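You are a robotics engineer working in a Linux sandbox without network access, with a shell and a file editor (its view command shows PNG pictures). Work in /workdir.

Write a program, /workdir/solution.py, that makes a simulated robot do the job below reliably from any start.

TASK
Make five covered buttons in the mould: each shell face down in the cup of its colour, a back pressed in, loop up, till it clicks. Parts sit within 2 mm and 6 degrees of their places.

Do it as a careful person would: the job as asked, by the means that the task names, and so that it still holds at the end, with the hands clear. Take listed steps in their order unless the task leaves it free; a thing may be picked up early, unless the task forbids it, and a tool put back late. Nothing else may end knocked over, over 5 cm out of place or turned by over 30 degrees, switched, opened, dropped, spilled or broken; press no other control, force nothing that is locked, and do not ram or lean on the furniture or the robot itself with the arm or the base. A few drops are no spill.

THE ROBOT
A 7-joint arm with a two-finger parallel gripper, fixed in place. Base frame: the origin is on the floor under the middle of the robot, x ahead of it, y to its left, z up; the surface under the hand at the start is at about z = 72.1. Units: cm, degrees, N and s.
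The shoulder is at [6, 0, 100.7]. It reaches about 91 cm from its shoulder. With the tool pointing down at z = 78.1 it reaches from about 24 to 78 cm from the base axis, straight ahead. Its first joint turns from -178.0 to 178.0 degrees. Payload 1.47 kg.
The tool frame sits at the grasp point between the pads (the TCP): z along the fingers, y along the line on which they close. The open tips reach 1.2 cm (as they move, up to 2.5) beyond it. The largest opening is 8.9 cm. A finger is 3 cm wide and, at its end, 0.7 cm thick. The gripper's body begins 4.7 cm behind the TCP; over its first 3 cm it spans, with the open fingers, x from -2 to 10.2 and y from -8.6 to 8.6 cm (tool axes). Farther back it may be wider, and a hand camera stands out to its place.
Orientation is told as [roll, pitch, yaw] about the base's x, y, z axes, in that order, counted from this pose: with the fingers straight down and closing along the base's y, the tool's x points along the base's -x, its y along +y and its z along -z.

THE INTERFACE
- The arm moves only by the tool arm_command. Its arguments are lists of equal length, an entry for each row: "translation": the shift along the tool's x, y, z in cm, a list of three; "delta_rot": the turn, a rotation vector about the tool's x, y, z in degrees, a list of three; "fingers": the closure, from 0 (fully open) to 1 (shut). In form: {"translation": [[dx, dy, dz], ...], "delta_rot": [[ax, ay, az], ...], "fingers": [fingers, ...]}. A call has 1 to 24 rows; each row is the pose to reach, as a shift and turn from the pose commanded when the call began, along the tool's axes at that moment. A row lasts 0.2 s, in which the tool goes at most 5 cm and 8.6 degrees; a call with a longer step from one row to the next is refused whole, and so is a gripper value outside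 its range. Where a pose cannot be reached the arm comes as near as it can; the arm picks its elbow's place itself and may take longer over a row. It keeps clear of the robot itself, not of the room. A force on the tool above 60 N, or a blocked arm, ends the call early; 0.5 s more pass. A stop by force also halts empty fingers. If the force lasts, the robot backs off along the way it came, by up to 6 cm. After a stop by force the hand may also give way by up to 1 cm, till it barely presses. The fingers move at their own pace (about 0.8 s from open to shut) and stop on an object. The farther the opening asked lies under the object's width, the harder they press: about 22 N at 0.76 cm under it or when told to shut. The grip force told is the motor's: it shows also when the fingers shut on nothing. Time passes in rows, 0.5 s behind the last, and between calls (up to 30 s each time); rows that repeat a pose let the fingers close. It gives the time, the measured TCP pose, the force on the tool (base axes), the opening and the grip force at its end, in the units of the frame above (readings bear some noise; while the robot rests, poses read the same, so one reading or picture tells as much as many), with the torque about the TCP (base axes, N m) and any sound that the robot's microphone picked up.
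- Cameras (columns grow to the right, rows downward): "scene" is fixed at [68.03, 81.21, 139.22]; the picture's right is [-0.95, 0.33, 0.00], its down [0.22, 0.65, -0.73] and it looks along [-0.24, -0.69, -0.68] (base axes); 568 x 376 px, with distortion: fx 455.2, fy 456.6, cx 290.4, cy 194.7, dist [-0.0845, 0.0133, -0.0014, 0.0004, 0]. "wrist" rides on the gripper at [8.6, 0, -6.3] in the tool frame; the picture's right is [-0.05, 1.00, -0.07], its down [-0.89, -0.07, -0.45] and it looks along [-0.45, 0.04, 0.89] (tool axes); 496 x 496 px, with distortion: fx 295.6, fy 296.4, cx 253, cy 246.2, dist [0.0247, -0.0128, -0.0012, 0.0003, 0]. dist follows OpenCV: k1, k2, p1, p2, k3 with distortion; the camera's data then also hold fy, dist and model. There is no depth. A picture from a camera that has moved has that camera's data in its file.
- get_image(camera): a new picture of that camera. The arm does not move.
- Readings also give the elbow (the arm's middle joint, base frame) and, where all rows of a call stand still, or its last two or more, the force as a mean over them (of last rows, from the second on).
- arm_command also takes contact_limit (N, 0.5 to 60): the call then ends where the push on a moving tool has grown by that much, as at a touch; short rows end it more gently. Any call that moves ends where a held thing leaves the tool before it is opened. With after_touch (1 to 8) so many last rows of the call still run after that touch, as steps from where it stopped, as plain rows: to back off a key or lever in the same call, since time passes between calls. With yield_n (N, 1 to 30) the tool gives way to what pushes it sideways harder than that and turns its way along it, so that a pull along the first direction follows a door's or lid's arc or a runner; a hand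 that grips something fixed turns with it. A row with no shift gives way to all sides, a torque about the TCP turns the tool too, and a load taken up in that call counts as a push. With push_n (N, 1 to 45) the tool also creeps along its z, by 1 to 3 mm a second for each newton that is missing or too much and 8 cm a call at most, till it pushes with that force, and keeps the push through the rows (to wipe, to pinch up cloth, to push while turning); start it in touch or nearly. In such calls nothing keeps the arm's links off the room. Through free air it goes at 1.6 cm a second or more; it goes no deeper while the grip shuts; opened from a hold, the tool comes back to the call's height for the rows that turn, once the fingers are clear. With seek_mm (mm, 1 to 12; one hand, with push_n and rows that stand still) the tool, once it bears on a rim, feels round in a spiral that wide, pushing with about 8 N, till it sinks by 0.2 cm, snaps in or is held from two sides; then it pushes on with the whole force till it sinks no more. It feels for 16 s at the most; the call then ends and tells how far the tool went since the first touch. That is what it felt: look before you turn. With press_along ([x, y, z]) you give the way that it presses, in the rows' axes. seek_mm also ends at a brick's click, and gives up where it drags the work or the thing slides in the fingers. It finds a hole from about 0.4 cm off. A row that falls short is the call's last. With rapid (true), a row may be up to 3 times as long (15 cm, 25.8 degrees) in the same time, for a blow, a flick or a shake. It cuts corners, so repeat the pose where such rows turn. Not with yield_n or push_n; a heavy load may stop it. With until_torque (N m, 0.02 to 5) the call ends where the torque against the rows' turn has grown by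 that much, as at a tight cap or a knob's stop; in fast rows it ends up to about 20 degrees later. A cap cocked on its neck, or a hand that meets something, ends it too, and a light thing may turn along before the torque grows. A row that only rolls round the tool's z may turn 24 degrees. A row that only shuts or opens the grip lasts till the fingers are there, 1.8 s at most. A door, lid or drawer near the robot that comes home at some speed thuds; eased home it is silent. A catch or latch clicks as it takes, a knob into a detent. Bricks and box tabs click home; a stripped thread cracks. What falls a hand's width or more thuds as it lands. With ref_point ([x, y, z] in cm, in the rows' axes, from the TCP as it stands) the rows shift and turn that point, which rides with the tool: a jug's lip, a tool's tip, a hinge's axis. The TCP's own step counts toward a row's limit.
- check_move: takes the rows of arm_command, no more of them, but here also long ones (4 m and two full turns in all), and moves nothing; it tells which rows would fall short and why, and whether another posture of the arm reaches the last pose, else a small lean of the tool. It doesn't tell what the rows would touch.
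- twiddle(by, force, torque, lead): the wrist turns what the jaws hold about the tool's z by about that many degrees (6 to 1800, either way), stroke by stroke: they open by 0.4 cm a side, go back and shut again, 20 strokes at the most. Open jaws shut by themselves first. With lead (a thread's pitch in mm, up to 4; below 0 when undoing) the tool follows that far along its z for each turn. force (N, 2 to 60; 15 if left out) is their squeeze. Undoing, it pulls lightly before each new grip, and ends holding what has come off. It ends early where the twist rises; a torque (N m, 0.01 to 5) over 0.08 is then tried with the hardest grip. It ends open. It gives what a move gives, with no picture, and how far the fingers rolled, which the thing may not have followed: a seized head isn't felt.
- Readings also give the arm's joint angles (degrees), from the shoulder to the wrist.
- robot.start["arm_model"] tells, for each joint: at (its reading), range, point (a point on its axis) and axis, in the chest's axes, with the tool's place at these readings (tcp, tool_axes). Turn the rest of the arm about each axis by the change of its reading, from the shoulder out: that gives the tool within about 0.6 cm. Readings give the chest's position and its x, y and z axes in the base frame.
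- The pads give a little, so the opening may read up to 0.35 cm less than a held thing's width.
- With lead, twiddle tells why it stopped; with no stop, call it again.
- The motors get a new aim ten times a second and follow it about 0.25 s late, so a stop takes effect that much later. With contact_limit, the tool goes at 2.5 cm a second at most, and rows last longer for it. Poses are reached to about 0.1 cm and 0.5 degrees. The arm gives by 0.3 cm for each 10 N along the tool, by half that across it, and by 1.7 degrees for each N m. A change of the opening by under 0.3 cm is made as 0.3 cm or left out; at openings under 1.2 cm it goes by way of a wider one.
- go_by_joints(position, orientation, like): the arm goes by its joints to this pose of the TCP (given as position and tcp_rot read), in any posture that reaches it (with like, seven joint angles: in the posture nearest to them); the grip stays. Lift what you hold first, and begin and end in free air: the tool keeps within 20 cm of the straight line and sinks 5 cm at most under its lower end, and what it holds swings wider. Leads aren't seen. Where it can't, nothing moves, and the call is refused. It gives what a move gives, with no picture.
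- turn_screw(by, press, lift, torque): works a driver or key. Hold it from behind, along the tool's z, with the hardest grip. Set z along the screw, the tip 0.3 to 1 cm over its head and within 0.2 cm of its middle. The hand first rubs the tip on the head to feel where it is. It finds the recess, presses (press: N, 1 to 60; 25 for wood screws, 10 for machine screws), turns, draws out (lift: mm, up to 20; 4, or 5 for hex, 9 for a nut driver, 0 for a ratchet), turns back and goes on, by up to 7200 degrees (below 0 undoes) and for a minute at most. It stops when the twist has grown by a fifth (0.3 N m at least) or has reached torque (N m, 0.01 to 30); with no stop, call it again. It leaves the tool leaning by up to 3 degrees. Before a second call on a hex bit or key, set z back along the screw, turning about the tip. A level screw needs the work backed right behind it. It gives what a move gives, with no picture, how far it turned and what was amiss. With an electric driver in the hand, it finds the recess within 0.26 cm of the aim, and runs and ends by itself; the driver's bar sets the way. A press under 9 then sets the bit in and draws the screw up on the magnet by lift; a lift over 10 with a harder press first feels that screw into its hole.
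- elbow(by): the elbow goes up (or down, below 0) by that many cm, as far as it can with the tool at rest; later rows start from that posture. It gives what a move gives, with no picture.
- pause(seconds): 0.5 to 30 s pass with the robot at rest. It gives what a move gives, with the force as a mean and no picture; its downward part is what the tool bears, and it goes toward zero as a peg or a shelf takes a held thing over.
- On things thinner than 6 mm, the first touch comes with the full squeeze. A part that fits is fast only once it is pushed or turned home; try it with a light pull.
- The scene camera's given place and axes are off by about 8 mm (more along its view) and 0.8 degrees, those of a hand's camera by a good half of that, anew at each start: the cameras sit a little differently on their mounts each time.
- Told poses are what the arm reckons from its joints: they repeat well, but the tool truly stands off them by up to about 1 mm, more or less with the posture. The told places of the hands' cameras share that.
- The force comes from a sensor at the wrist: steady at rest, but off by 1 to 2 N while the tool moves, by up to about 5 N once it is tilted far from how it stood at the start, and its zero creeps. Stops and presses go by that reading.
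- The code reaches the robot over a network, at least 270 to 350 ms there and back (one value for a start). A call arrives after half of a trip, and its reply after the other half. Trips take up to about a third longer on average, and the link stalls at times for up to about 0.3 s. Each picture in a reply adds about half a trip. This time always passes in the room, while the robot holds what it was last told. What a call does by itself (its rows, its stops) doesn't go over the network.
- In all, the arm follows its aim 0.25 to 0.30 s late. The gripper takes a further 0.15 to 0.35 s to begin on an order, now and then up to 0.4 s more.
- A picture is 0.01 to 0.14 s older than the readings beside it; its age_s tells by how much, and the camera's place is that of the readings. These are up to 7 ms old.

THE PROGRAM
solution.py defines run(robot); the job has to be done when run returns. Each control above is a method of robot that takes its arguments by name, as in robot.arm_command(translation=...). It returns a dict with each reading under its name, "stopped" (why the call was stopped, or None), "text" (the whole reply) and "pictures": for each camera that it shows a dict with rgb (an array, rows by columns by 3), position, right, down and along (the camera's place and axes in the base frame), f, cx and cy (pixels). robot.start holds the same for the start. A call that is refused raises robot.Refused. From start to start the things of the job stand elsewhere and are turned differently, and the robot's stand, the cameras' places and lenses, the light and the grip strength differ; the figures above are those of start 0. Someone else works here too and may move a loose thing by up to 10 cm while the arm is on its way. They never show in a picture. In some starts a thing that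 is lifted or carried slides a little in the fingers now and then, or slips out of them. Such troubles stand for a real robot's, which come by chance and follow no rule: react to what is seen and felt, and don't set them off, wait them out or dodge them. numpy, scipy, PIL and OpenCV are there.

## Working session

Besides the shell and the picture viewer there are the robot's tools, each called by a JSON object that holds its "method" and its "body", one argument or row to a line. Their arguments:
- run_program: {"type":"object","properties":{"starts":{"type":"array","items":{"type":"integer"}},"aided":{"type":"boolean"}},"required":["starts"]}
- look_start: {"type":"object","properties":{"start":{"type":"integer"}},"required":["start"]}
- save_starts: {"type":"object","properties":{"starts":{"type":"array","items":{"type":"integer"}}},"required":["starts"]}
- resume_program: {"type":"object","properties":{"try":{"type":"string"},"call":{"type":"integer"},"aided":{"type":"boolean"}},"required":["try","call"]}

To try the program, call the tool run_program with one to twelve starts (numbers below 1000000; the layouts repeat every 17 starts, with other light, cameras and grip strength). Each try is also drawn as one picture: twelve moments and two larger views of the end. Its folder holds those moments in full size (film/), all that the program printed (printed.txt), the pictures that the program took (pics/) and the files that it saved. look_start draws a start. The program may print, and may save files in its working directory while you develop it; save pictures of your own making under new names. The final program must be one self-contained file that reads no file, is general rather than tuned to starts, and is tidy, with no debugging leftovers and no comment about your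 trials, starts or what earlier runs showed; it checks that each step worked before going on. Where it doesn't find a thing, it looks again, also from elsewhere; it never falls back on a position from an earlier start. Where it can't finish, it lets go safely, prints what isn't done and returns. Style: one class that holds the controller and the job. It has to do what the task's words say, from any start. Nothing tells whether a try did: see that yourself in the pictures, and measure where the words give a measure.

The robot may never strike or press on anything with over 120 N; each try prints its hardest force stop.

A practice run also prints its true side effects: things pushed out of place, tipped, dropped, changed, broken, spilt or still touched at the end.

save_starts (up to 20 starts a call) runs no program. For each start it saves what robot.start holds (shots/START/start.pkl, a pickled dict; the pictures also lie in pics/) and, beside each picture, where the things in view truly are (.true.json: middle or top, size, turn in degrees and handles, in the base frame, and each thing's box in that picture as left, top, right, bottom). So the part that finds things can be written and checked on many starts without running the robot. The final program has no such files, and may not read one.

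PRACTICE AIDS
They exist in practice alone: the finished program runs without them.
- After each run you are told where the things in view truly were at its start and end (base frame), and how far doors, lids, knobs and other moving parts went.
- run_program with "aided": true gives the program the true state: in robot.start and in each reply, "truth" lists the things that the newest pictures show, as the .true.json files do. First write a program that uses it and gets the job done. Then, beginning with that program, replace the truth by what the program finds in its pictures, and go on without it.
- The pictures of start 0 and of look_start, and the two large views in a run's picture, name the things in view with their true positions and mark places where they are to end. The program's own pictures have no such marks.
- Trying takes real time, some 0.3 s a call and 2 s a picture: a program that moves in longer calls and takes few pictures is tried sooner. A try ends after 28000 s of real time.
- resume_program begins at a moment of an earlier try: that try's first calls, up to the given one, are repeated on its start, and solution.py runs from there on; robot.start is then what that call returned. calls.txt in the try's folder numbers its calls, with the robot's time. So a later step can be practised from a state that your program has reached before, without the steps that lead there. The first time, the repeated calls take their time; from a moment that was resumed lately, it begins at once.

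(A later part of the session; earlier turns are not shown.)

```bash
cd /workdir && sed -n 1,420p solution.py
```

```text
"""Make five covered buttons: seat each shell in the cup of its colour and snap a back into it.

Lengths are in cm, angles in degrees, forces in N.  A hand pose is [x, y, z, spin, lean]: the point
between the fingertips, the hand's turn about the vertical (0: camera on the side away from the
robot) and its lean about the closing line (above 0: the fingers point toward the camera's side).
The mould's layout is [x, y, yaw, scale].  A part's foot is the middle of the face that belongs
underneath, and its axis points from there to its open side or its loop.
"""
import contextlib
import itertools
from types import SimpleNamespace

import cv2
import numpy as np
from scipy import ndimage
from scipy.optimize import least_squares
from scipy.spatial.transform import Rotation

# The mould and the parts at nominal size; their common scale is measured.
CUP_PLACES = np.array([[-6.0, 2.9], [0.0, 2.9], [6.0, 2.9], [-3.0, -2.9], [3.0, -2.9]])
CUP_SIZES = ("large", "large", "large", "small", "small")
PLATE_HALF = np.array([9.25, 6.0])
PLATE_BARE = np.array([[-7.5, -4.5], [7.5, -4.5], [-7.5, -2.5], [7.5, -2.5], [0.0, -4.8]])
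PLATE_TOP, CUP_FLOOR, CUP_TOP = 1.2, 1.8, 2.5
CUP_RADIUS = {"large": 2.4, "small": 1.95}
SHELL_RADIUS = {"large": 1.9, "small": 1.45}
SHELL_FLOOR, SHELL_TOP = 0.6, 1.1
DISC_TOP, LOOP_TOP, LOOP_HALF = 0.45, 1.65, np.array([0.6, 0.19])
METAL = {("shell", "large"): (1.4, 0.65), ("shell", "small"): (0.95, 0.65),  # radius and height of the bare disc
         ("back", "large"): (1.63, DISC_TOP), ("back", "small"): (1.18, DISC_TOP)}
BODY_TOP = {"shell": SHELL_TOP, "back": DISC_TOP}
# A part's round body: the height of its middle, half that of its wall, and the rounding of its edges.
DRUM = {"shell": (0.6, 0.29, 0.23), "back": (0.33, 0.08, 0.1)}
SEAT = {"shell": CUP_FLOOR, "back": CUP_FLOOR + SHELL_FLOOR}  # where a part's foot is to rest
PAINT = {"red": (185, 55, 60), "green": (60, 125, 75), "blue": (45, 70, 135),
         "yellow": (225, 185, 60), "pink": (225, 135, 165)}
COLOURS = {"large": ("red", "green", "blue"), "small": ("yellow", "pink")}

TABLE_ABOUT = 72.1  # a first guess; the height is then seen and felt
TALLEST = 25.0  # of the things that stand near the work
FULL_OPENING = 8.9
TIP_REACH = 2.5
# Sections through a finger: the distance behind its tip, half its width, and its thickness.
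FINGER_SECTIONS = ((0.0, 1.3, 0.65), (1.5, 1.5, 0.95), (4.0, 1.5, 1.4), (5.0, 1.6, 2.4), (8.0, 1.8, 5.0))
FINGER_HALF = 1.4
RIM_GRIP, LOOP_GRIP = 0.48, 0.87  # how far the fingertips reach down past the top of what they hold
HOVER = 6.5
SURVEY_HEIGHT = TALLEST + 3.5
SPINS = np.arange(-150.0, 151, 5)
LEANS = np.arange(-45.0, 71, 5)
POINTING_DOWN = np.diag([-1.0, 1.0, -1.0])
UP = np.array([0.0, 0.0, 1.0])


# ---------------------------------------------------------------- geometry

def unit(v):
    return v / np.maximum(np.linalg.norm(v, axis=-1, keepdims=True), 1e-9)


def wrap(angle, period=360.0):
    return (angle + period / 2) % period - period / 2


def heading(angle):
    """Level unit vectors at these angles."""
    a = np.radians(angle)
    return np.stack([np.cos(a), np.sin(a), np.zeros_like(a)], -1)


def turned(xy, angle):
    """Plane vectors turned by an angle."""
    c, s = np.cos(np.radians(angle)), np.sin(np.radians(angle))
    return np.stack([c * xy[..., 0] - s * xy[..., 1], s * xy[..., 0] + c * xy[..., 1]], -1)


def at_height(xy, z):
    xy = np.asarray(xy, float)
    return np.concatenate([xy, np.broadcast_to(z, xy.shape[:-1])[..., None]], -1)


def raised(pose, height):
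    return pose + [0.0, 0.0, height, 0.0, 0.0]


def spokes(count):
    return heading(np.arange(count) * 360.0 / count)


def grid(*axes):
    """All combinations of the values, along a last axis."""
    return np.stack(np.meshgrid(*axes, indexing="ij"), -1)


def steps(most, count):
    """All rows of so many whole numbers from -most to most."""
    return grid(*[np.arange(-most, most + 1)] * count).reshape(-1, count)


def frame(axis):
    """Axes, as columns, of which this is the third."""
    across = unit(np.cross(axis, np.eye(3)[np.abs(axis).argmin()]))
    return np.column_stack([across, np.cross(axis, across), axis])


def tilt(axis):
    return np.degrees(np.arctan2(np.hypot(axis[0], axis[1]), axis[2]))


def turn_matrix(vector):
    return Rotation.from_rotvec(vector, degrees=True).as_matrix()


def tool_axes(tcp_rot):
    return Rotation.from_euler("xyz", tcp_rot, degrees=True).as_matrix() @ POINTING_DOWN


def tip_reach(opening):
    """How far the fingertips lie beyond the TCP; they swing on links of 5.5 cm."""
    return TIP_REACH - 5.5 + np.sqrt(5.5 ** 2 - (opening / 2 - 0.9) ** 2)


def batches(rows):
    """Rows split into as many calls as they need."""
    return np.array_split(rows, -(-len(rows) // 24))


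def lean_cost(lean):
    return 0.003 * np.abs(lean) + 0.0004 * (lean - 35).clip(0) ** 2 + 0.001 * (lean + 30).clip(None, 0) ** 2


def righting_costs(slant):
    """The cost of each lean for setting down a part that the hand holds at this slant."""
    left = np.abs(wrap(np.asarray(slant)[..., None] - LEANS))
    return lean_cost(LEANS) + 0.025 * left + 0.001 * (left - 45).clip(0) ** 2


# ---------------------------------------------------------------- pictures

def make_view(picture, reading=None):
    """A picture with its camera; with the arm's reading, the hand in it is masked."""
    axes = np.array([picture["right"], picture["down"], picture["along"]], float).T
    view = SimpleNamespace(
        rgb=np.asarray(picture["rgb"], np.float32),
        told_place=np.array(picture["position"], float),
        told_axes=Rotation.from_matrix(axes).as_matrix(),
        focal=np.array([picture["f"], picture.get("fy", picture["f"])]),
        middle=np.array([picture["cx"], picture["cy"]]),
        dist=np.array(picture.get("dist", np.zeros(5)), float),
        cast=np.zeros(3))
    remount(view, np.zeros(6))
    view.open = np.ones(view.rgb.shape[:2], np.uint8)
    if reading is not None:
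        view.tcp, view.tool = np.array(reading["position"], float), tool_axes(reading["tcp_rot"])
        view.opening = max(reading["gripper_width"], 0.0)
        mask_hand(view, 0.5)
    return view


def mask_hand(view, margin):
    """Mark where the fingers and the palm hide the scene."""
    tip = tip_reach(view.opening) + margin
    solids = [[[x * (half + margin), side * (view.opening / 2 + y), tip - behind]
               for behind, half, thick in pair for x in (-1, 1) for y in (-margin, thick + margin)]
              for side in (-1, 1) for pair in zip(FINGER_SECTIONS, FINGER_SECTIONS[1:])]
    solids.append([[x, y, margin - 4.7] for x in (-3.8, 3.8) for y in (-6.0, 6.0)])
    view.open[:] = 1
    for corners in solids:
        pixels = project(view, view.tcp + np.array(corners) @ view.tool.T)
        cv2.fillConvexPoly(view.open, cv2.convexHull(np.rint(pixels).astype(np.int32)), 0)


def remount(view, mount):
    """Correct the camera's told pose by a shift and a turn in its own axes."""
    view.place = view.told_place + view.told_axes @ mount[:3]
    view.axes = view.told_axes @ turn_matrix(mount[3:])


def project(view, points):
    """Pixels of points; those behind or far beside the camera land outside the picture."""
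    q = (points - view.place) @ view.axes
    depth = np.maximum(q[..., 2], 1e-3)
    x, y = np.clip(q[..., 0] / depth, -1.6, 1.6), np.clip(q[..., 1] / depth, -1.6, 1.6)
    r = x * x + y * y
    k1, k2, p1, p2, k3 = view.dist
    gain = 1 + r * (k1 + r * (k2 + r * k3))
    bent = np.stack([x * gain + 2 * p1 * x * y + p2 * (r + 2 * x * x),
                     y * gain + p1 * (r + 2 * y * y) + 2 * p2 * x * y], -1)
    return bent * view.focal + view.middle


def colours_at(view, pixels):
    """Colours at an array of pixels, rows by columns by 2."""
    return cv2.remap(view.rgb, pixels.astype(np.float32), None, cv2.INTER_CUBIC,
                     borderMode=cv2.BORDER_REPLICATE).clip(0, 255)


def mask_at(mask, pixels):
    """A mask's values at pixels, false outside the picture."""
    u, v = np.rint(pixels[..., 0]).astype(int), np.rint(pixels[..., 1]).astype(int)
    inside = (u >= 0) & (v >= 0) & (u < mask.shape[1]) & (v < mask.shape[0])
    return inside & (mask[v * inside, u * inside] > 0)


def grain(view, place):
    """The length that a pixel covers on a level surface."""
    return np.linalg.norm(view.place - place) ** 2 / (view.place[2] - place[2]) / view.focal[0]


def plan_view(view, centre, half, z, step):
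    """The picture laid onto a level plane: its points, their colours and which are in sight."""
    line = np.arange(-round(half / step), round(half / step) + 1) * step
    xy = grid(centre[0] + line, centre[1] + line)
    pixels = project(view, at_height(xy, z))
    return xy, colours_at(view, pixels), mask_at(view.open, pixels)


def tint(rgb):
    """Colour without brightness; a colour cast adds a constant to it."""
    level = np.log(np.asarray(rgb, np.float32) + 10.0)
    return level - level.mean(-1, keepdims=True)


def tint_misses(tints, models, palest):
    """How far tints lie from each model, which may look washed out down to a share of itself."""
    depth = (tints @ models.T / (models ** 2).sum(1)).clip(palest, 1.15)
    return np.linalg.norm(tints[..., None, :] - depth[..., None] * models, axis=-1)


def paint_misses(tints, palest):
    return tint_misses(tints, tint(list(PAINT.values())), palest)


def shine(rgb):
    """High where a colour is light and grey, like bare metal."""
    return 2 * rgb.min(-1) - rgb.max(-1)


def peaks(score, spacing, least, most):
    """Indices of the highest local maxima of a map."""
    found = np.argwhere((score == ndimage.maximum_filter(score, spacing)) & (score > least))
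    return [tuple(i) for i in found[np.argsort(-score[tuple(found.T)])[:most]]]


# ---------------------------------------------------------------- outlines

def ring(view, centre, radius, side=0, metal=False, axes=np.eye(3)):
    """A circle that shows as an edge: all round, on the camera's side (1) or the far side (-1)."""
    return SimpleNamespace(view=view, centre=centre, radius=radius, side=side, metal=metal, axes=axes)


def ring_pixels(circle, outward, extra=0.0):
    return project(circle.view, circle.centre + (circle.radius + extra) * outward @ circle.axes.T)


def find_edges(circle, reach):
    """The sharpest change of colour within reach of each visible point of a ring."""
    view, outward = circle.view, spokes(60)
    toward = unit(view.place - circle.centre - circle.radius * outward @ circle.axes.T) @ circle.axes
    pixels = ring_pixels(circle, outward)
    wanted = mask_at(view.open, pixels)
    if circle.side:
        wanted &= circle.side * (outward * toward).sum(1) > 0.15 * circle.side
    tangents = np.roll(pixels, -1, 0) - np.roll(pixels, 1, 0)
    normals = unit(tangents[:, ::-1] * [-1, 1])
    span = np.maximum(((ring_pixels(circle, outward, reach) - pixels) * normals).sum(1), 1.5)
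    line = pixels[:, None] + (normals * span[:, None])[:, None] * np.linspace(-1, 1, 41)[:, None]
    inside, outside = (colours_at(view, line + step * normals[:, None]) for step in (-0.75, 0.75))
    change = shine(inside) - shine(outside) if circle.metal else np.linalg.norm(inside - outside, axis=-1)
    best = change.argmax(1)
    good = wanted & (best % 40 > 0) & (change.max(1) > 10)
    return SimpleNamespace(outward=outward[good], pixels=line[good, best[good]], normals=normals[good],
                           wanted=wanted.sum())


def fit_rings(rings_at, guess, spread, reaches, first=None):
    """Adjust values till their rings lie on edges; also tells which share of the outline does."""
    def misses(change):
        return np.concatenate([((ring_pixels(circle, edge.outward) - edge.pixels) * edge.normals).sum(1)
                               for circle, edge in zip(rings_at(guess + change * spread), edges)])

    def strain(change, slack):
        return np.concatenate([slack * np.arcsinh(misses(change) / slack), change])

    change = np.zeros(len(guess))
    for reach in reaches:
        edges = [find_edges(circle, reach) for circle in first or rings_at(guess + change * spread)]
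        for slack in (30.0, 1.0, 0.3) if first else (0.2 + reach,):
            change = least_squares(strain, change, args=(slack,), method="lm", ftol=1e-4).x
        first = None
    return guess + change * spread, (np.abs(misses(change)) < 0.8).sum() / max(sum(edge.wanted for edge in edges), 30)


# ---------------------------------------------------------------- the mould

def cup_places(layout):
    """The cups' middles for a mould's [x, y, yaw, scale], or for a row of these."""
    return layout[..., None, :2] + turned(CUP_PLACES * layout[..., 3, None, None], layout[..., 2:3])


def mould_rings(view, table, layout):
    """The rims and feet of the cups."""
    return [ring(view, at_height(place, table + height * layout[3]), CUP_RADIUS[size] * layout[3], side)
            for place, size in zip(cup_places(layout), CUP_SIZES) for height, side in ((CUP_TOP, 0), (PLATE_TOP, 1))]


def spot_mould(view, centre, half, table):
    """Find the five painted cups on their grey plate roughly; None if they don't show."""
    rims = np.concatenate([place + (CUP_RADIUS[size] - 0.55) * spokes(8)[:, :2]
                           for place, size in zip(CUP_PLACES, CUP_SIZES)])
    probes = np.concatenate([rims, PLATE_BARE])
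    heights = table + np.repeat([CUP_TOP, PLATE_TOP], [len(rims), len(PLATE_BARE)])
    orders = [a + b for a in itertools.permutations(COLOURS["large"])
              for b in itertools.permutations(COLOURS["small"])]
    order_index = np.array([[list(PAINT).index(name) for name in order] for order in orders])

    def best_of(layouts):
        xy = layouts[:, None, :2] + turned(probes * layouts[:, 3, None, None], layouts[:, 2:3])
        pixels = project(view, at_height(xy, heights))
        tints, seen = tint(colours_at(view, pixels)), mask_at(view.open, pixels)
        plate = tints[:, len(rims):]
        cast = np.median(plate, axis=1, keepdims=True).clip(-0.12, 0.12)
        misses = np.minimum(paint_misses(tints[:, :len(rims)] - cast, 0.7) / paint_misses(np.zeros(3), 0.7), 1.0)
        misses[~seen[:, :len(rims)]] = 0.7
        costs = misses.reshape(-1, 5, 8, 5).mean(2)[:, np.arange(5), order_index].mean(-1)
        costs += 0.4 * np.linalg.norm(plate - cast, axis=-1).clip(0, 0.4).mean(1, keepdims=True)
        best, order = np.unravel_index(costs.argmin(), costs.shape)
        return SimpleNamespace(layout=layouts[best], colours=orders[order], cost=costs[best, order])

    xy, colours, seen = plan_view(view, centre, half, table + CUP_TOP, 0.5)
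    tints = tint(colours)
    blueness = cv2.GaussianBlur((tints[..., 2] - tints[..., :2].max(-1)).clip(0) * seen, (0, 0), 3)
    found = []
    for peak in peaks(blueness, 9, 0.06, 12):
        mould = best_of(np.array([[*(xy[peak] - turned(place * scale, yaw)), yaw, scale] for place in CUP_PLACES[:3]
                                  for yaw in range(0, 360, 5) for scale in (0.9, 1.0, 1.1)]))
        for stride in (1.0, 0.6, 0.3):
            mould = best_of(mould.layout + steps(1, 4) * [0.6, 0.6, 4.0, 0.04] * stride)
        found.append(mould)
    return min((mould for mould in found if mould.cost < 0.5), key=lambda m: m.cost, default=None)


def colour_cast(views, table, layout):
    """The tint that the camera gives the grey plate."""
    points = at_height(layout[:2] + turned(PLATE_BARE * layout[3], layout[2]), table + PLATE_TOP)[None]
    colours = np.concatenate([colours_at(view, project(view, points))[mask_at(view.open, project(view, points))]
                              for view in views])
    return np.median(tint(colours[colours.max(1) <= np.median(colours.max(1))]), axis=0)


def outline_mould(view, table, layout):
    """Refine a rough layout by the cups' outlines; also tells which share of them fits."""
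    outward = spokes(16)[:, :2]
    radii = np.array([CUP_RADIUS[size] for size in CUP_SIZES])[:, None, None]
    near = (view.place[:2] - cup_places(layout)) @ outward.T > radii[..., 0]
    for stride in (0.25, 0.15, 0.08):
        layouts = layout + steps(2, 4) * [1.0, 1.0, 7.0, 0.1] * stride
        scales = layouts[:, 3, None, None]
        inside, outside = (
            tint(colours_at(view, project(view, at_height(
                cup_places(layouts)[:, :, None] + (radii * scales[..., None] + gap) * outward,
                table + np.where(near, PLATE_TOP, CUP_TOP) * scales)).reshape(len(layouts), -1, 2)))
            for gap in (-stride, stride))
        layout = layouts[np.linalg.norm(inside - outside, axis=-1).clip(0, 0.5).sum(1).argmax()]
    return fit_rings(lambda x: mould_rings(view, table, x), layout, [2.0, 2.0, 20.0, 0.3], (0.15, 0.1))


# ---------------------------------------------------------------- the parts

def spot_discs(view, centre, half, z, scale):
    """Middles of round pieces of metal at this height, each with its roundness."""
    step = 0.15
    xy, colours, seen = plan_view(view, centre, half, z, step)
    colours = cv2.GaussianBlur(colours, (0, 0), 0.8)
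    slope = np.stack(np.gradient(shine(colours)), -1) * seen[..., None]
    slope /= np.linalg.norm(slope, axis=-1, keepdims=True) + 1.0 + 0.06 * colours.max(-1, keepdims=True)
    offsets = grid(*[np.arange(-14, 15) * step] * 2)
    score = np.zeros(seen.shape)
    for radius, _ in METAL.values():
        band = np.exp(-0.5 * ((np.linalg.norm(offsets, axis=-1) - radius * scale) / 0.1) ** 2)
        kernel = -unit(offsets) * (band / band.sum())[..., None]
        score = np.maximum(score, sum(cv2.filter2D(slope[..., i], -1, kernel[..., i]) for i in range(2)))
    return [(xy[i], score[i]) for i in peaks(score, 17, 0.45, 25)]


def name_part(view, xy, roundness, floor, scale):
    """Measure the disc at a place and tell which part it belongs to; None if to none."""
    def disc(x, height):
        return [ring(view, at_height(x[:2], floor + height * scale), x[2] * scale, metal=True)]

    def profile(middle, radii, height):
        points = at_height(middle, floor + height * scale) + scale * radii[:, None, None] * spokes(48)
        pixels = project(view, points)
        seen = mask_at(view.open, pixels[-1])
        return np.median(colours_at(view, pixels)[:, seen if seen.any() else ~seen], axis=1)

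    radii = np.arange(0.75, 1.96, 0.025)
    for _ in range(2):
        fall = -ndimage.gaussian_filter1d(shine(profile(xy, radii, 0.55)), 1.5, order=1)
        edges = [i for i in peaks(fall, 7, 0.4 * fall.max(), 5) if radii[i] > 0.85]
        if not edges:
            return None
        (*xy, radius), _ = fit_rings(lambda x: disc(x, 0.55), [*xy, radii[min(edges)]], 1.0, (0.15,))
    kind, size = min(METAL, key=lambda key: abs(METAL[key][0] + 0.03 - radius))
    (*xy, radius), share = fit_rings(lambda x: disc(x, METAL[kind, size][1]), [*xy, radius], 1.0, (0.12, 0.08))
    metal, rim, edge, ground = (tint(profile(xy, np.array([at]), height)[0]) for at, height in (
        (radius - 0.25, 0.55), (SHELL_RADIUS[size] - 0.2, 0.85), (METAL[kind, size][0] + 0.2, 0.45), (2.6, 0.3)))
    if np.linalg.norm(metal) > 0.25 or abs(radius - METAL[kind, size][0] - 0.03) > 0.14:
        return None
    colour = None
    if kind == "shell":
        misses = dict(zip(PAINT, paint_misses(rim - view.cast, 0.3)), grey=np.linalg.norm(rim - view.cast))
        colour = min((*COLOURS[size], "grey"), key=misses.get)
    elif np.linalg.norm(edge - metal) < 0.4 * np.linalg.norm(ground - metal) - 0.03:
        kind, colour = "shell", "grey"
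    foot = at_height(xy, floor)
    return SimpleNamespace(kind=kind, size=size, colour=colour, foot=foot, axis=UP, astray=False,
                           loop=loop_streaks(view, foot, UP, scale).argmax(), grain=grain(view, foot),
                           trust=np.clip((share - 0.4) / 0.5, 0, 1) * min((roundness - 0.35) / 0.35, 1))
```

{"method": "run_program", "body": {
  "starts": [100,101,102,103,104,105,106,107,108,109,110,111]
}}

```text
start 100: the program ran to its end; ended at 559 s after 260 calls; force stops 0; side effects: none; picture: runs/022_start100/film.png
truly, at the start (base frame, cm): red button shell middle [61.7, 21.5, 72.4], turned -34.0 degrees; green button shell middle [35.5, 34.1, 72.4], turned -46.0 degrees; blue button shell middle [38.1, 39.7, 72.4], turned 163.0 degrees; yellow button shell middle [66.5, 16.8, 72.4], turned 152.0 degrees; pink button shell middle [44.7, 15.7, 72.4], turned -28.0 degrees; large button back middle [64.2, 26.7, 72.7], turned 73.0 degrees; large button back middle [40.7, 20.4, 72.7], turned -33.0 degrees; large button back middle [33.9, 26.3, 72.7], turned -42.0 degrees; small button back middle [28.6, 51.8, 72.7], turned -92.0 degrees; small button back middle [35.9, 46.1, 72.7], turned -177.0 degrees; button mould middle [50.1, 30.9, 73.1], turned -26.0 degrees; small green basket middle [86.7, 14.3, 74.8], turned 92.0 degrees
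truly, at the end (base frame, cm): red button shell middle [45.9, 36.2, 74.2], turned -1.0 degrees; green button shell middle [51.4, 33.6, 74.2], turned -174.0 degrees; blue button shell middle [57.0, 30.8, 74.2], turned 137.0 degrees; yellow button shell middle [46.0, 29.5, 74.2], turned -173.0 degrees; pink button shell middle [51.5, 26.7, 74.2], turned -59.0 degrees; large button back middle [57.0, 30.8, 75.2], turned 81.0 degrees; large button back middle [45.9, 36.2, 75.2], turned 7.0 degrees; large button back middle [51.4, 33.6, 75.2], turned 72.0 degrees; small button back middle [51.5, 26.7, 75.2], turned -118.0 degrees; small button back middle [46.0, 29.5, 75.2], turned 126.0 degrees; button mould middle [50.1, 30.9, 73.1], turned -26.0 degrees; lint roller middle [48.3, 45.8, 74.5], turned 141.0 degrees; grey button shell middle [24.9, 37.6, 72.4], turned 87.0 degrees; small green basket middle [86.7, 14.3, 74.8], turned 92.0 degrees
Trouble: the part slipped out of the fingers

start 101: the program ran to its end; ended at 477 s after 239 calls; force stops 0; side effects: none; picture: runs/022_start101/film.png
truly, at the start (base frame, cm): red button shell middle [31.4, 53.7, 73.3], turned -126.0 degrees; green button shell middle [62.8, 50.9, 73.3], turned 163.0 degrees; blue button shell middle [60.7, 34.5, 73.3], turned -153.0 degrees; yellow button shell middle [32.3, 39.9, 73.3], turned 107.0 degrees; pink button shell middle [45.3, 32.8, 73.3], turned 27.0 degrees; large button back middle [41.9, 27.8, 73.6], turned 13.0 degrees; large button back middle [51.7, 32.2, 73.6], turned -12.0 degrees; large button back middle [18.2, 56.7, 73.6], turned 40.0 degrees; small button back middle [62.0, 24.0, 73.6], turned -66.0 degrees; small button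 back middle [38.4, 57.3, 73.6], turned -86.0 degrees
truly, at the end (base frame, cm): red button shell middle [42.2, 51.6, 75.1], turned -134.0 degrees; green button shell middle [47.1, 48.1, 75.1], turned -164.0 degrees; blue button shell middle [52.0, 44.6, 75.1], turned -142.0 degrees; yellow button shell middle [41.2, 45.2, 75.1], turned 103.0 degrees; pink button shell middle [46.2, 41.6, 75.1], turned 35.0 degrees; large button back middle [47.1, 48.1, 76.0], turned 26.0 degrees; large button back middle [42.2, 51.6, 76.0], turned 8.0 degrees; large button back middle [52.0, 44.6, 76.0], turned 6.0 degrees; small button back middle [46.2, 41.6, 76.0], turned -43.0 degrees; small button back middle [41.2, 45.2, 76.0], turned -78.0 degrees; button mould middle [45.5, 45.8, 74.0], turned -36.0 degrees; lint roller middle [40.9, 66.0, 84.0], turned 157.0 degrees; grey button shell middle [20.9, 51.2, 73.3], turned 96.0 degrees; small green basket middle [79.6, 35.9, 76.0], turned 100.0 degrees

start 102: the program ran to its end; ended at 449 s after 229 calls; force stops 0; side effects: none; picture: runs/022_start102/film.png
truly, at the start (base frame, cm): red button shell middle [59.7, 2.6, 72.7], turned -14.0 degrees; green button shell middle [51.5, 8.7, 72.7], turned -134.0 degrees; blue button shell middle [46.9, 16.5, 72.7], turned 132.0 degrees; yellow button shell middle [80.0, -2.7, 72.7], turned -27.0 degrees; pink button shell middle [42.5, 39.3, 72.7], turned 126.0 degrees; large button back middle [51.1, 48.0, 72.9], turned -22.0 degrees; large button back middle [43.2, 30.9, 72.9], turned 33.0 degrees; large button back middle [63.0, -5.6, 72.9], turned 10.0 degrees; small button back middle [66.8, 9.8, 72.9], turned 168.0 degrees; small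 button back middle [79.4, 21.8, 72.9], turned 168.0 degrees; button mould middle [59.8, 20.6, 73.3], turned -48.0 degrees
truly, at the end (base frame, cm): red button shell middle [57.9, 26.8, 74.4], turned 8.0 degrees; green button shell middle [61.8, 22.5, 74.4], turned 159.0 degrees; blue button shell middle [65.8, 18.1, 74.4], turned 129.0 degrees; yellow button shell middle [55.5, 20.8, 74.4], turned 0.0 degrees; pink button shell middle [59.6, 16.4, 74.4], turned 91.0 degrees; large button back middle [65.8, 18.1, 75.3], turned -55.0 degrees; large button back middle [57.9, 26.8, 75.3], turned 22.0 degrees; large button back middle [61.8, 22.5, 75.3], turned 39.0 degrees; small button back middle [55.5, 20.8, 75.3], turned -178.0 degrees; small button back middle [59.6, 16.4, 75.3], turned 155.0 degrees; button mould middle [59.8, 20.6, 73.3], turned -48.0 degrees; lint roller middle [68.3, 35.6, 74.6], turned 87.0 degrees; grey button shell middle [37.0, 33.0, 72.7], turned 117.0 degrees; small green basket middle [92.9, 6.7, 74.9], turned 124.0 degrees

start 103: the program ran to its end; ended at 566 s after 275 calls; force stops 0; side effects: none; picture: runs/022_start103/film.png
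truly, at the start (base frame, cm): red button shell middle [47.6, 10.7, 72.6], turned 171.0 degrees; green button shell middle [56.5, 1.2, 72.6], turned 81.0 degrees; blue button shell middle [45.4, 59.3, 72.6], turned -119.0 degrees; yellow button shell middle [41.3, 18.1, 72.6], turned 121.0 degrees; pink button shell middle [39.6, 59.7, 72.6], turned -16.0 degrees; large button back middle [67.7, 8.4, 72.8], turned -155.0 degrees; large button back middle [36.7, 35.9, 72.8], turned 70.0 degrees; large button back middle [52.0, 5.9, 72.8], turned 21.0 degrees; small button back middle [69.1, 26.6, 72.8], turned 84.0 degrees; small button back middle [44.7, 41.5, 72.8], turned -137.0 degrees; grey button shell middle [30.0, 42.5, 72.6], turned 171.0 degrees; lint roller middle [56.4, 51.2, 82.7], turned 104.0 degrees; button mould middle [50.9, 28.9, 73.3], turned -46.0 degrees
truly, at the end (base frame, cm): red button shell middle [48.7, 35.2, 74.4], turned -164.0 degrees; green button shell middle [52.9, 30.9, 74.4], turned 113.0 degrees; blue button shell middle [57.1, 26.5, 74.4], turned -75.0 degrees; yellow button shell middle [46.6, 28.9, 74.4], turned 130.0 degrees; pink button shell middle [50.9, 24.6, 74.4], turned 23.0 degrees; large button back middle [57.1, 26.5, 75.3], turned -93.0 degrees; large button back middle [48.7, 35.2, 75.3], turned 54.0 degrees; large button back middle [52.9, 30.9, 75.3], turned 48.0 degrees; small button back middle [46.6, 28.9, 75.3], turned 96.0 degrees; small button back middle [50.9, 24.6, 75.3], turned -140.0 degrees; button mould middle [50.9, 28.9, 73.3], turned -46.0 degrees; lint roller middle [56.4, 51.2, 82.7], turned 104.0 degrees; grey button shell middle [30.0, 42.5, 72.6], turned 171.0 degrees; small green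 basket middle [82.6, 5.1, 74.8], turned 121.0 degrees

start 104: the program ran to its end; ended at 519 s after 257 calls; force stops 0; side effects: none; picture: runs/022_start104/film.png
truly, at the start (base frame, cm): red button shell middle [30.4, 62.1, 72.9], turned -172.0 degrees; green button shell middle [33.3, 39.5, 72.9], turned -120.0 degrees; blue button shell middle [42.9, 34.0, 72.9], turned 101.0 degrees; yellow button shell middle [10.8, 54.7, 72.9], turned -172.0 degrees; pink button shell middle [24.8, 63.5, 72.9], turned 115.0 degrees; large button back middle [63.3, 31.9, 73.2], turned 66.0 degrees; large button back middle [65.7, 50.9, 73.2], turned 147.0 degrees; large button back middle [36.1, 76.1, 73.2], turned -72.0 degrees; small button back middle [59.8, 46.5, 73.2], turned -62.0 degrees; small button back middle [26.6, 43.2, 73.2], turned -64.0 degrees; grey button shell middle [21.3, 51.6, 72.9], turned 90.0 degrees; button mould middle [44.1, 47.5, 73.6], turned -27.0 degrees
truly, at the end (base frame, cm): red button shell middle [40.2, 52.4, 74.6], turned 177.0 degrees; green button shell middle [45.3, 49.8, 74.6], turned -128.0 degrees; blue button shell middle [50.4, 47.3, 74.6], turned 106.0 degrees; yellow button shell middle [40.3, 46.1, 74.6], turned 157.0 degrees; pink button shell middle [45.4, 43.7, 74.6], turned 88.0 degrees; large button back middle [40.2, 52.4, 75.5], turned 93.0 degrees; large button back middle [50.4, 47.3, 75.5], turned 142.0 degrees; large button back middle [45.3, 49.8, 75.5], turned -148.0 degrees; small button back middle [40.3, 46.1, 75.5], turned -60.0 degrees; small button back middle [45.4, 43.7, 75.5], turned -81.0 degrees; button mould middle [44.1, 47.5, 73.6], turned -27.0 degrees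; lint roller middle [48.4, 64.4, 74.9], turned 131.0 degrees; grey button shell middle [21.3, 51.6, 72.9], turned 90.0 degrees
Trouble: the fingers missed the part
Trouble: the part slipped out of the fingers

start 105: the program ran to its end; ended at 571 s after 274 calls; force stops 0; side effects: none; picture: runs/022_start105/film.png
truly, at the start (base frame, cm): red button shell middle [24.7, 44.9, 72.6], turned 37.0 degrees; green button shell middle [58.7, 36.6, 72.6], turned -178.0 degrees; blue button shell middle [77.5, 27.9, 72.6], turned 177.0 degrees; yellow button shell middle [46.8, 67.5, 72.6], turned -34.0 degrees; pink button shell middle [34.3, 33.3, 72.6], turned 105.0 degrees; large button back middle [72.5, 25.6, 72.8], turned 135.0 degrees; large button back middle [58.1, 27.4, 72.8], turned 31.0 degrees; large button back middle [61.1, 43.1, 72.8], turned -59.0 degrees; small button back middle [41.4, 30.9, 72.8], turned 157.0 degrees; small button back middle [31.8, 54.1, 72.8], turned -12.0 degrees
truly, at the end (base frame, cm): red button shell middle [41.0, 48.3, 74.3], turned 18.0 degrees; green button shell middle [46.6, 48.0, 74.3], turned -174.0 degrees; blue button shell middle [52.3, 47.6, 74.3], turned -152.0 degrees; yellow button shell middle [43.5, 42.7, 74.3], turned -45.0 degrees; pink button shell middle [49.1, 42.3, 74.3], turned 100.0 degrees; large button back middle [52.3, 47.6, 75.1], turned 138.0 degrees; large button back middle [46.6, 48.0, 75.1], turned 50.0 degrees; large button back middle [41.0, 48.3, 75.1], turned -43.0 degrees; small button back middle [43.5, 42.7, 75.1], turned 162.0 degrees; small button back middle [49.1, 42.3, 75.1], turned 56.0 degrees; button mould middle [46.5, 45.3,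 73.2], turned -3.0 degrees; lint roller middle [45.5, 59.7, 82.4], turned 158.0 degrees; grey button shell middle [21.2, 50.8, 72.6], turned 133.0 degrees; small green basket middle [81.9, 41.5, 75.1], turned 173.0 degrees
Trouble: the part slipped out of the fingers
Trouble: the part slipped out of the fingers

start 106: the program ran to its end; ended at 371 s after 192 calls; force stops 0; side effects: none; picture: runs/022_start106/film.png
truly, at the start (base frame, cm): red button shell middle [62.6, 15.1, 71.5], turned -77.0 degrees; green button shell middle [39.8, 42.5, 71.5], turned 171.0 degrees; blue button shell middle [32.0, 31.3, 71.5], turned -27.0 degrees; yellow button shell middle [75.2, 7.5, 71.5], turned 128.0 degrees; pink button shell middle [33.5, 54.4, 71.5], turned -11.0 degrees; large button back middle [41.7, 21.2, 71.8], turned 46.0 degrees; large button back middle [32.8, 46.4, 71.8], turned -138.0 degrees; large button back middle [67.4, 30.7, 71.8], turned -146.0 degrees; small button back middle [49.2, 12.5, 71.8], turned 149.0 degrees; small button back middle [31.0, 36.9, 71.8], turned 114.0 degrees; button mould middle [49.6, 31.9, 72.2], turned -23.0 degrees
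truly, at the end (base frame, cm): red button shell middle [45.5, 36.5, 73.2], turned -50.0 degrees; green button shell middle [50.7, 34.4, 73.2], turned 156.0 degrees; blue button shell middle [55.8, 32.2, 73.2], turned -42.0 degrees; yellow button shell middle [46.0, 30.4, 73.2], turned 164.0 degrees; pink button shell middle [51.2, 28.3, 73.2], turned -41.0 degrees; large button back middle [45.5, 36.5, 74.1], turned 61.0 degrees; large button back middle [50.7, 34.4, 74.1], turned -162.0 degrees; large button back middle [55.8, 32.2, 74.1], turned -138.0 degrees; small button back middle [46.0, 30.4, 74.1], turned 170.0 degrees; small button back middle [51.2, 28.3, 74.1], turned 89.0 degrees; button mould middle [49.7, 31.9, 72.2], turned -23.0 degrees; lint roller middle [56.6, 49.1, 73.8], turned 143.0 degrees; grey button shell middle [25.2, 38.3, 71.5], turned 154.0 degrees; small green basket middle [81.9, 21.5, 73.9], turned 170.0 degrees

start 107: the program ran to its end; ended at 2332 s after 821 calls; force stops 0; side effects: none; picture: runs/022_start107/film.png
truly, at the start (base frame, cm): red button shell middle [37.1, 30.2, 73.5], turned -143.0 degrees; green button shell middle [43.4, 45.1, 73.5], turned -4.0 degrees; blue button shell middle [37.8, 50.0, 73.5], turned 40.0 degrees; yellow button shell middle [64.6, 11.3, 73.5], turned -36.0 degrees; pink button shell middle [33.1, 20.8, 73.5], turned 114.0 degrees; large button back middle [72.1, -4.1, 73.8], turned 179.0 degrees; large button back middle [28.1, 44.3, 73.8], turned 68.0 degrees; large button back middle [54.8, 5.0, 73.8], turned 3.0 degrees; small button back middle [51.5, -0.3, 73.8], turned -123.0 degrees; small button back middle [73.1, 1.6, 73.8], turned -46.0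 degrees; grey button shell middle [29.0, 32.5, 73.5], turned 98.0 degrees; button mould middle [52.8, 22.0, 74.2], turned -102.0 degrees; lint roller middle [60.5, 38.6, 75.5], turned 151.0 degrees
truly, at the end (base frame, cm): red button shell middle [56.8, 27.2, 75.3], turned -160.0 degrees; green button shell middle [55.5, 21.3, 75.3], turned -32.0 degrees; blue button shell middle [49.9, 15.9, 74.7], turned 8.0 degrees; yellow button shell middle [64.6, 11.3, 73.5], turned -36.0 degrees; pink button shell middle [33.1, 20.8, 73.5], turned 114.0 degrees; large button back middle [72.1, -4.1, 73.8], turned 179.0 degrees; large button back middle [28.1, 44.3, 73.8], turned 68.0 degrees; large button back middle [54.8, 5.0, 73.8], turned 3.0 degrees; small button back middle [51.5, -0.3, 73.8], turned -123.0 degrees; small button back middle [73.1, 1.6, 73.8], turned -46.0 degrees; button mould middle [52.8, 22.0, 74.2], turned -102.0 degrees; lint roller middle [60.5, 38.6, 75.5], turned 151.0 degrees; grey button shell middle [29.0, 32.5, 73.5], turned 98.0 degrees; small green basket middle [89.0, 3.7, 75.9], turned 135.0 degrees
Trouble: the part slipped out of the fingers
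Trouble: the fingers met something
Trouble: the fingers met something
Trouble: the fingers met something
Trouble: the fingers met something
Trouble: the fingers met something
Trouble: the fingers met something
Trouble: the fingers met something
Trouble: the fingers met something
Trouble: the fingers met something
Trouble: the fingers met something
Trouble: the fingers met something
Trouble: the fingers met something
Trouble: the fingers met something
Trouble: the fingers met something
Trouble: the fingers met something
Trouble: the fingers met something
Trouble: the fingers met something
Trouble: the fingers met something
Trouble: the fingers met something
Trouble: the fingers met something
Trouble: the fingers met something
Trouble: the fingers met something
Trouble: the fingers met something
Trouble: the fingers met something
Trouble: the fingers met something
Trouble: the fingers met something
Trouble: the fingers met something
Trouble: the fingers met something
Trouble: the fingers met something
Trouble: the fingers met something
Trouble: the fingers met something
Trouble: the fingers met something
Trouble: the fingers met something
Trouble: the fingers met something
Trouble: the fingers met something
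Trouble: the fingers met something
Trouble: the fingers met something
Trouble: the fingers met something
Trouble: the fingers met something
Trouble: the fingers met something
Trouble: the fingers met something
Trouble: the fingers met something
Trouble: the fingers met something
Trouble: the fingers met something
Trouble: the fingers met something
Trouble: the fingers met something
Trouble: the fingers met something
Trouble: the fingers met something
Trouble: the fingers met something
Trouble: the fingers met something
Trouble: the fingers met something
Trouble: the fingers met something
Trouble: the fingers met something
Trouble: the fingers met something
Trouble: the fingers met something
Trouble: the fingers met something
Trouble: the fingers met something
Trouble: the fingers met something
Trouble: the fingers met something
Not done: the red button.
Not done: the green button.
Not done: the blue button.
Not done: the yellow button.
Not done: the pink button.

start 108: the program ran to its end; ended at 440 s after 207 calls; force stops 0; side effects: none; picture: runs/022_start108/film.png
truly, at the start (base frame, cm): red button shell middle [21.9, 47.0, 73.3], turned 127.0 degrees; green button shell middle [40.8, 12.4, 73.3], turned -112.0 degrees; blue button shell middle [30.3, 57.0, 73.3], turned 148.0 degrees; yellow button shell middle [50.4, 29.8, 73.3], turned 133.0 degrees; pink button shell middle [26.6, 25.1, 73.3], turned -10.0 degrees; large button back middle [21.5, 40.1, 73.6], turned 156.0 degrees; large button back middle [43.6, 7.8, 73.6], turned -135.0 degrees; large button back middle [19.6, 54.1, 73.6], turned -5.0 degrees; small button back middle [48.1, 18.6, 73.6], turned -84.0 degrees; small button back middle [39.8, 60.0,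 73.6], turned -19.0 degrees; grey button shell middle [13.7, 44.4, 73.3], turned 161.0 degrees; button mould middle [36.2, 35.2, 74.0], turned -73.0 degrees
truly, at the end (base frame, cm): red button shell middle [37.2, 41.7, 75.1], turned 30.0 degrees; green button shell middle [38.8, 35.9, 75.1], turned -88.0 degrees; blue button shell middle [40.6, 30.3, 75.1], turned 122.0 degrees; yellow button shell middle [32.5, 37.2, 75.1], turned 154.0 degrees; pink button shell middle [34.2, 31.5, 75.1], turned -14.0 degrees; large button back middle [37.2, 41.7, 76.0], turned 103.0 degrees; large button back middle [40.6, 30.3, 76.0], turned -89.0 degrees; large button back middle [38.8, 35.9, 76.0], turned -35.0 degrees; small button back middle [32.5, 37.2, 76.0], turned -52.0 degrees; small button back middle [34.2, 31.5, 76.0], turned -32.0 degrees; button mould middle [36.2, 35.2, 74.0], turned -73.0 degrees; lint roller middle [46.1, 47.3, 75.2], turned 145.0 degrees; grey button shell middle [13.7, 44.4, 73.3], turned 161.0 degrees; small green basket middle [68.3, 21.8, 76.0], turned 111.0 degrees
truly, parts that move: tape roller turns from 0 (shut) to 360 (open) degrees: 0 at the start, 0 to 0 on the way, 0 at the end

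start 109: the program ran to its end; ended at 498 s after 248 calls; force stops 0; side effects: none; picture: runs/022_start109/film.png
truly, at the start (base frame, cm): red button shell middle [20.1, 50.6, 72.5], turned 58.0 degrees; green button shell middle [57.8, 52.1, 72.5], turned 82.0 degrees; blue button shell middle [51.4, 38.6, 72.5], turned 47.0 degrees; yellow button shell middle [47.1, 31.6, 72.5], turned -139.0 degrees; pink button shell middle [27.9, 77.9, 72.5], turned -67.0 degrees; large button back middle [60.0, 25.3, 72.8], turned -154.0 degrees; large button back middle [24.5, 44.4, 72.8], turned 61.0 degrees; large button back middle [18.1, 70.6, 72.8], turned 55.0 degrees; small button back middle [41.8, 36.5, 72.8], turned -12.0 degrees; small button back middle [57.8, 29.9, 72.8], turned 41.0 degrees; button mould middle [40.3, 50.5, 73.2], turned -17.0 degrees; small green basket middle [70.5, 44.2, 74.9], turned 166.0 degrees
truly, at the end (base frame, cm): red button shell middle [35.0, 55.2, 74.4], turned -156.0 degrees; green button shell middle [41.2, 53.4, 74.4], turned 96.0 degrees; blue button shell middle [47.3, 51.5, 74.4], turned 43.0 degrees; yellow button shell middle [36.3, 48.4, 74.4], turned -119.0 degrees; pink button shell middle [42.4, 46.5, 74.4], turned -30.0 degrees; large button back middle [47.3, 51.5, 75.4], turned -129.0 degrees; large button back middle [35.0, 55.2, 75.4], turned 132.0 degrees; large button back middle [41.2, 53.4, 75.4], turned 18.0 degrees; small button back middle [36.3, 48.4, 75.4], turned 0.0 degrees; small button back middle [42.4, 46.5, 75.4], turned 113.0 degrees; button mould middle [40.3, 50.5, 73.2], turned -17.0 degrees; lint roller middle [39.7, 64.8, 74.6], turned 149.0 degrees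; grey button shell middle [15.1, 57.2, 72.5], turned -167.0 degrees; small green basket middle [70.5, 44.2, 74.9], turned 166.0 degrees
Trouble: the fingers missed the part

start 110: the program ran to its end; ended at 468 s after 232 calls; force stops 0; side effects: none; picture: runs/022_start110/film.png
truly, at the start (base frame, cm): red button shell middle [46.4, 8.5, 71.7], turned 131.0 degrees; green button shell middle [59.4, 13.9, 71.7], turned -12.0 degrees; blue button shell middle [37.6, 41.0, 71.7], turned 128.0 degrees; yellow button shell middle [28.7, 26.2, 71.7], turned 126.0 degrees; pink button shell middle [36.4, 21.8, 71.7], turned 118.0 degrees; large button back middle [60.7, -8.3, 72.0], turned 103.0 degrees; large button back middle [38.3, 54.9, 72.0], turned -46.0 degrees; large button back middle [29.4, 49.2, 72.0], turned -139.0 degrees; small button back middle [55.9, 17.1, 72.0], turned 111.0 degrees; small button back middle [71.2, 4.1, 72.0], turned 139.0 degrees; button mould middle [47.1, 26.3, 72.4], turned -61.0 degrees; lint roller middle [50.0, 45.8, 73.6], turned 159.0 degrees; grey button shell middle [22.6, 35.2, 71.7], turned 116.0 degrees; small green basket middle [81.5, 10.8, 74.1], turned 148.0 degrees
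truly, at the end (base frame, cm): red button shell middle [46.7, 32.5, 73.4], turned 147.0 degrees; green button shell middle [49.3, 27.5, 73.4], turned 7.0 degrees; blue button shell middle [52.1, 22.7, 73.4], turned 101.0 degrees; yellow button shell middle [43.3, 27.4, 73.4], turned 112.0 degrees; pink button shell middle [45.9, 22.5, 73.4], turned 112.0 degrees; large button back middle [52.1, 22.7, 74.2], turned 137.0 degrees; large button back middle [49.3, 27.5, 74.2], turned -37.0 degrees; large button back middle [46.7, 32.5, 74.2], turned -165.0 degrees; small button back middle [43.3, 27.4, 74.2], turned 128.0 degrees; small button back middle [45.9, 22.5, 74.2], turned 169.0 degrees; button mould middle [47.1, 26.3, 72.4], turned -61.0 degrees; lint roller middle [50.0, 45.8, 73.6], turned 159.0 degrees; grey button shell middle [22.6, 35.2, 71.7], turned 116.0 degrees; small green basket middle [81.5, 10.8, 74.1], turned 148.0 degrees

start 111: the program ran to its end; ended at 605 s after 297 calls; force stops 0; side effects: none; picture: runs/022_start111/film.png
truly, at the start (base frame, cm): red button shell middle [39.8, 50.0, 71.5], turned -143.0 degrees; green button shell middle [56.5, 19.9, 71.5], turned -52.0 degrees; blue button shell middle [67.1, 7.2, 71.5], turned 137.0 degrees; yellow button shell middle [37.2, 32.2, 71.5], turned -128.0 degrees; pink button shell middle [33.2, 64.5, 71.5], turned -45.0 degrees; large button back middle [23.5, 52.9, 71.8], turned -114.0 degrees; large button back middle [43.5, 23.5, 71.8], turned 92.0 degrees; large button back middle [62.6, 18.8, 71.8], turned -124.0 degrees; small button back middle [42.2, 60.3, 71.8], turned -4.0 degrees; small button back middle [65.4, 28.7, 71.8], turned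 144.0 degrees; grey button shell middle [29.3, 49.3, 71.5], turned 100.0 degrees; button mould middle [49.5, 38.0, 72.2], turned -65.0 degrees
truly, at the end (base frame, cm): red button shell middle [49.3, 44.5, 73.3], turned -154.0 degrees; green button shell middle [51.9, 39.2, 73.3], turned -30.0 degrees; blue button shell middle [54.5, 33.9, 73.3], turned 166.0 degrees; yellow button shell middle [45.5, 39.3, 73.3], turned -127.0 degrees; pink button shell middle [48.1, 34.0, 73.3], turned -75.0 degrees; large button back middle [51.9, 39.2, 74.2], turned -137.0 degrees; large button back middle [49.3, 44.5, 74.2], turned 121.0 degrees; large button back middle [54.5, 33.9, 74.2], turned -108.0 degrees; small button back middle [48.1, 34.0, 74.2], turned -24.0 degrees; small button back middle [45.5, 39.3, 74.2], turned 163.0 degrees; button mould middle [49.4, 38.0, 72.2], turned -64.0 degrees; lint roller middle [58.1, 56.7, 73.5], turned -177.0 degrees; grey button shell middle [29.3, 49.3, 71.5], turned 100.0 degrees; small green basket middle [85.3, 20.4, 74.2], turned 130.0 degrees
Trouble: the back did not click
Trouble: the back did not click
```

```bash
cd /workdir && ls runs | tail -14 && ls runs/022_start107 && ls runs/022_start107/pics | wc -l && head -150 runs/022_start107/calls.txt | cut -c1-200
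```

```text
021_start74
021_start88
022_start100
022_start101
022_start102
022_start103
022_start104
022_start105
022_start106
022_start107
022_start108
022_start109
022_start110
022_start111
calls.txt
film
film.png
pics
printed.txt
solution.py
528
1 1.4 s arm_command
2 5.0 s go_by_joints
3 6.4 s arm_command
4 6.7 s get_image
5 9.1 s arm_command
6 9.4 s get_image
7 11.8 s arm_command
8 12.0 s get_image
9 14.2 s arm_command
10 14.5 s get_image
11 17.2 s arm_command
12 17.4 s get_image
13 19.2 s arm_command
14 19.5 s get_image
15 22.5 s arm_command
16 22.8 s get_image
17 25.1 s arm_command
18 25.4 s get_image
19 28.0 s arm_command
20 28.3 s get_image
21 31.5 s arm_command
22 31.8 s get_image
23 34.7 s arm_command
24 35.0 s get_image
25 37.2 s arm_command
26 37.5 s get_image
27 48.5 s arm_command
28 48.8 s get_image
29 51.5 s arm_command
30 51.8 s get_image
31 54.8 s arm_command
32 55.1 s get_image
33 59.3 s arm_command
34 59.6 s get_image
35 63.4 s elbow
36 65.4 s arm_command
37 68.4 s arm_command
38 72.7 s arm_command
39 74.3 s arm_command
40 75.7 s arm_command
41 84.3 s arm_command
42 84.6 s get_image
43 86.7 s arm_command
44 88.7 s arm_command
45 90.3 s arm_command
46 92.0 s arm_command
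47 95.5 s arm_command
48 95.8 s get_image
49 98.0 s arm_command
50 101.5 s arm_command
51 103.1 s arm_command
52 104.6 s arm_command
53 104.9 s get_image
54 109.2 s arm_command
55 109.5 s get_image
56 111.7 s arm_command
57 113.7 s arm_command
58 115.9 s arm_command
59 117.8 s arm_command
60 119.1 s elbow
61 123.2 s arm_command
62 123.5 s get_image
63 125.9 s arm_command
64 130.0 s arm_command
65 131.7 s arm_command
66 133.3 s arm_command
67 133.6 s get_image
68 138.8 s arm_command
69 142.9 s arm_command
70 143.2 s get_image
71 145.2 s arm_command
72 147.2 s arm_command
73 148.9 s arm_command
74 150.7 s arm_command
75 153.8 s arm_command
76 155.1 s arm_command
77 156.7 s arm_command
78 160.6 s arm_command
79 161.8 s arm_command
80 164.4 s arm_command
81 167.2 s arm_command
82 167.5 s get_image
83 169.5 s arm_command
84 171.5 s arm_command
85 173.9 s arm_command
86 175.5 s arm_command
87 179.6 s arm_command
88 182.0 s arm_command
89 182.3 s get_image
90 183.8 s arm_command
91 184.1 s get_image
92 186.3 s arm_command
93 186.6 s get_image
94 189.8 s arm_command
95 190.0 s get_image
96 206.5 s arm_command
97 209.9 s arm_command
98 211.1 s arm_command
99 213.5 s arm_command
100 214.9 s arm_command
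101 217.1 s arm_command
102 220.4 s go_by_joints
103 224.3 s arm_command
104 224.6 s get_image
105 226.1 s arm_command
106 226.4 s get_image
107 228.6 s arm_command
108 228.9 s get_image
109 231.9 s arm_command
110 232.2 s get_image
111 246.1 s arm_command
112 247.4 s arm_command
113 249.7 s arm_command
114 251.0 s arm_command
115 252.4 s arm_command
116 252.7 s get_image
117 254.2 s arm_command
118 254.5 s get_image
119 256.7 s arm_command
120 257.0 s get_image
121 260.0 s arm_command
122 260.3 s get_image
123 277.0 s arm_command
124 278.3 s arm_command
125 280.4 s arm_command
126 281.8 s arm_command
127 283.5 s arm_command
128 283.8 s get_image
129 285.6 s arm_command
130 285.9 s get_image
131 287.8 s arm_command
132 288.1 s get_image
133 291.3 s arm_command
134 291.6 s get_image
135 309.0 s arm_command
136 313.4 s arm_command
137 314.7 s arm_command
138 316.9 s arm_command
139 318.1 s arm_command
140 319.6 s arm_command
141 319.9 s get_image
142 321.4 s arm_command
143 321.7 s get_image
144 323.9 s arm_command
145 324.2 s get_image
146 327.2 s arm_command
147 327.4 s get_image
148 342.4 s arm_command
149 343.9 s arm_command
150 346.2 s arm_command
```

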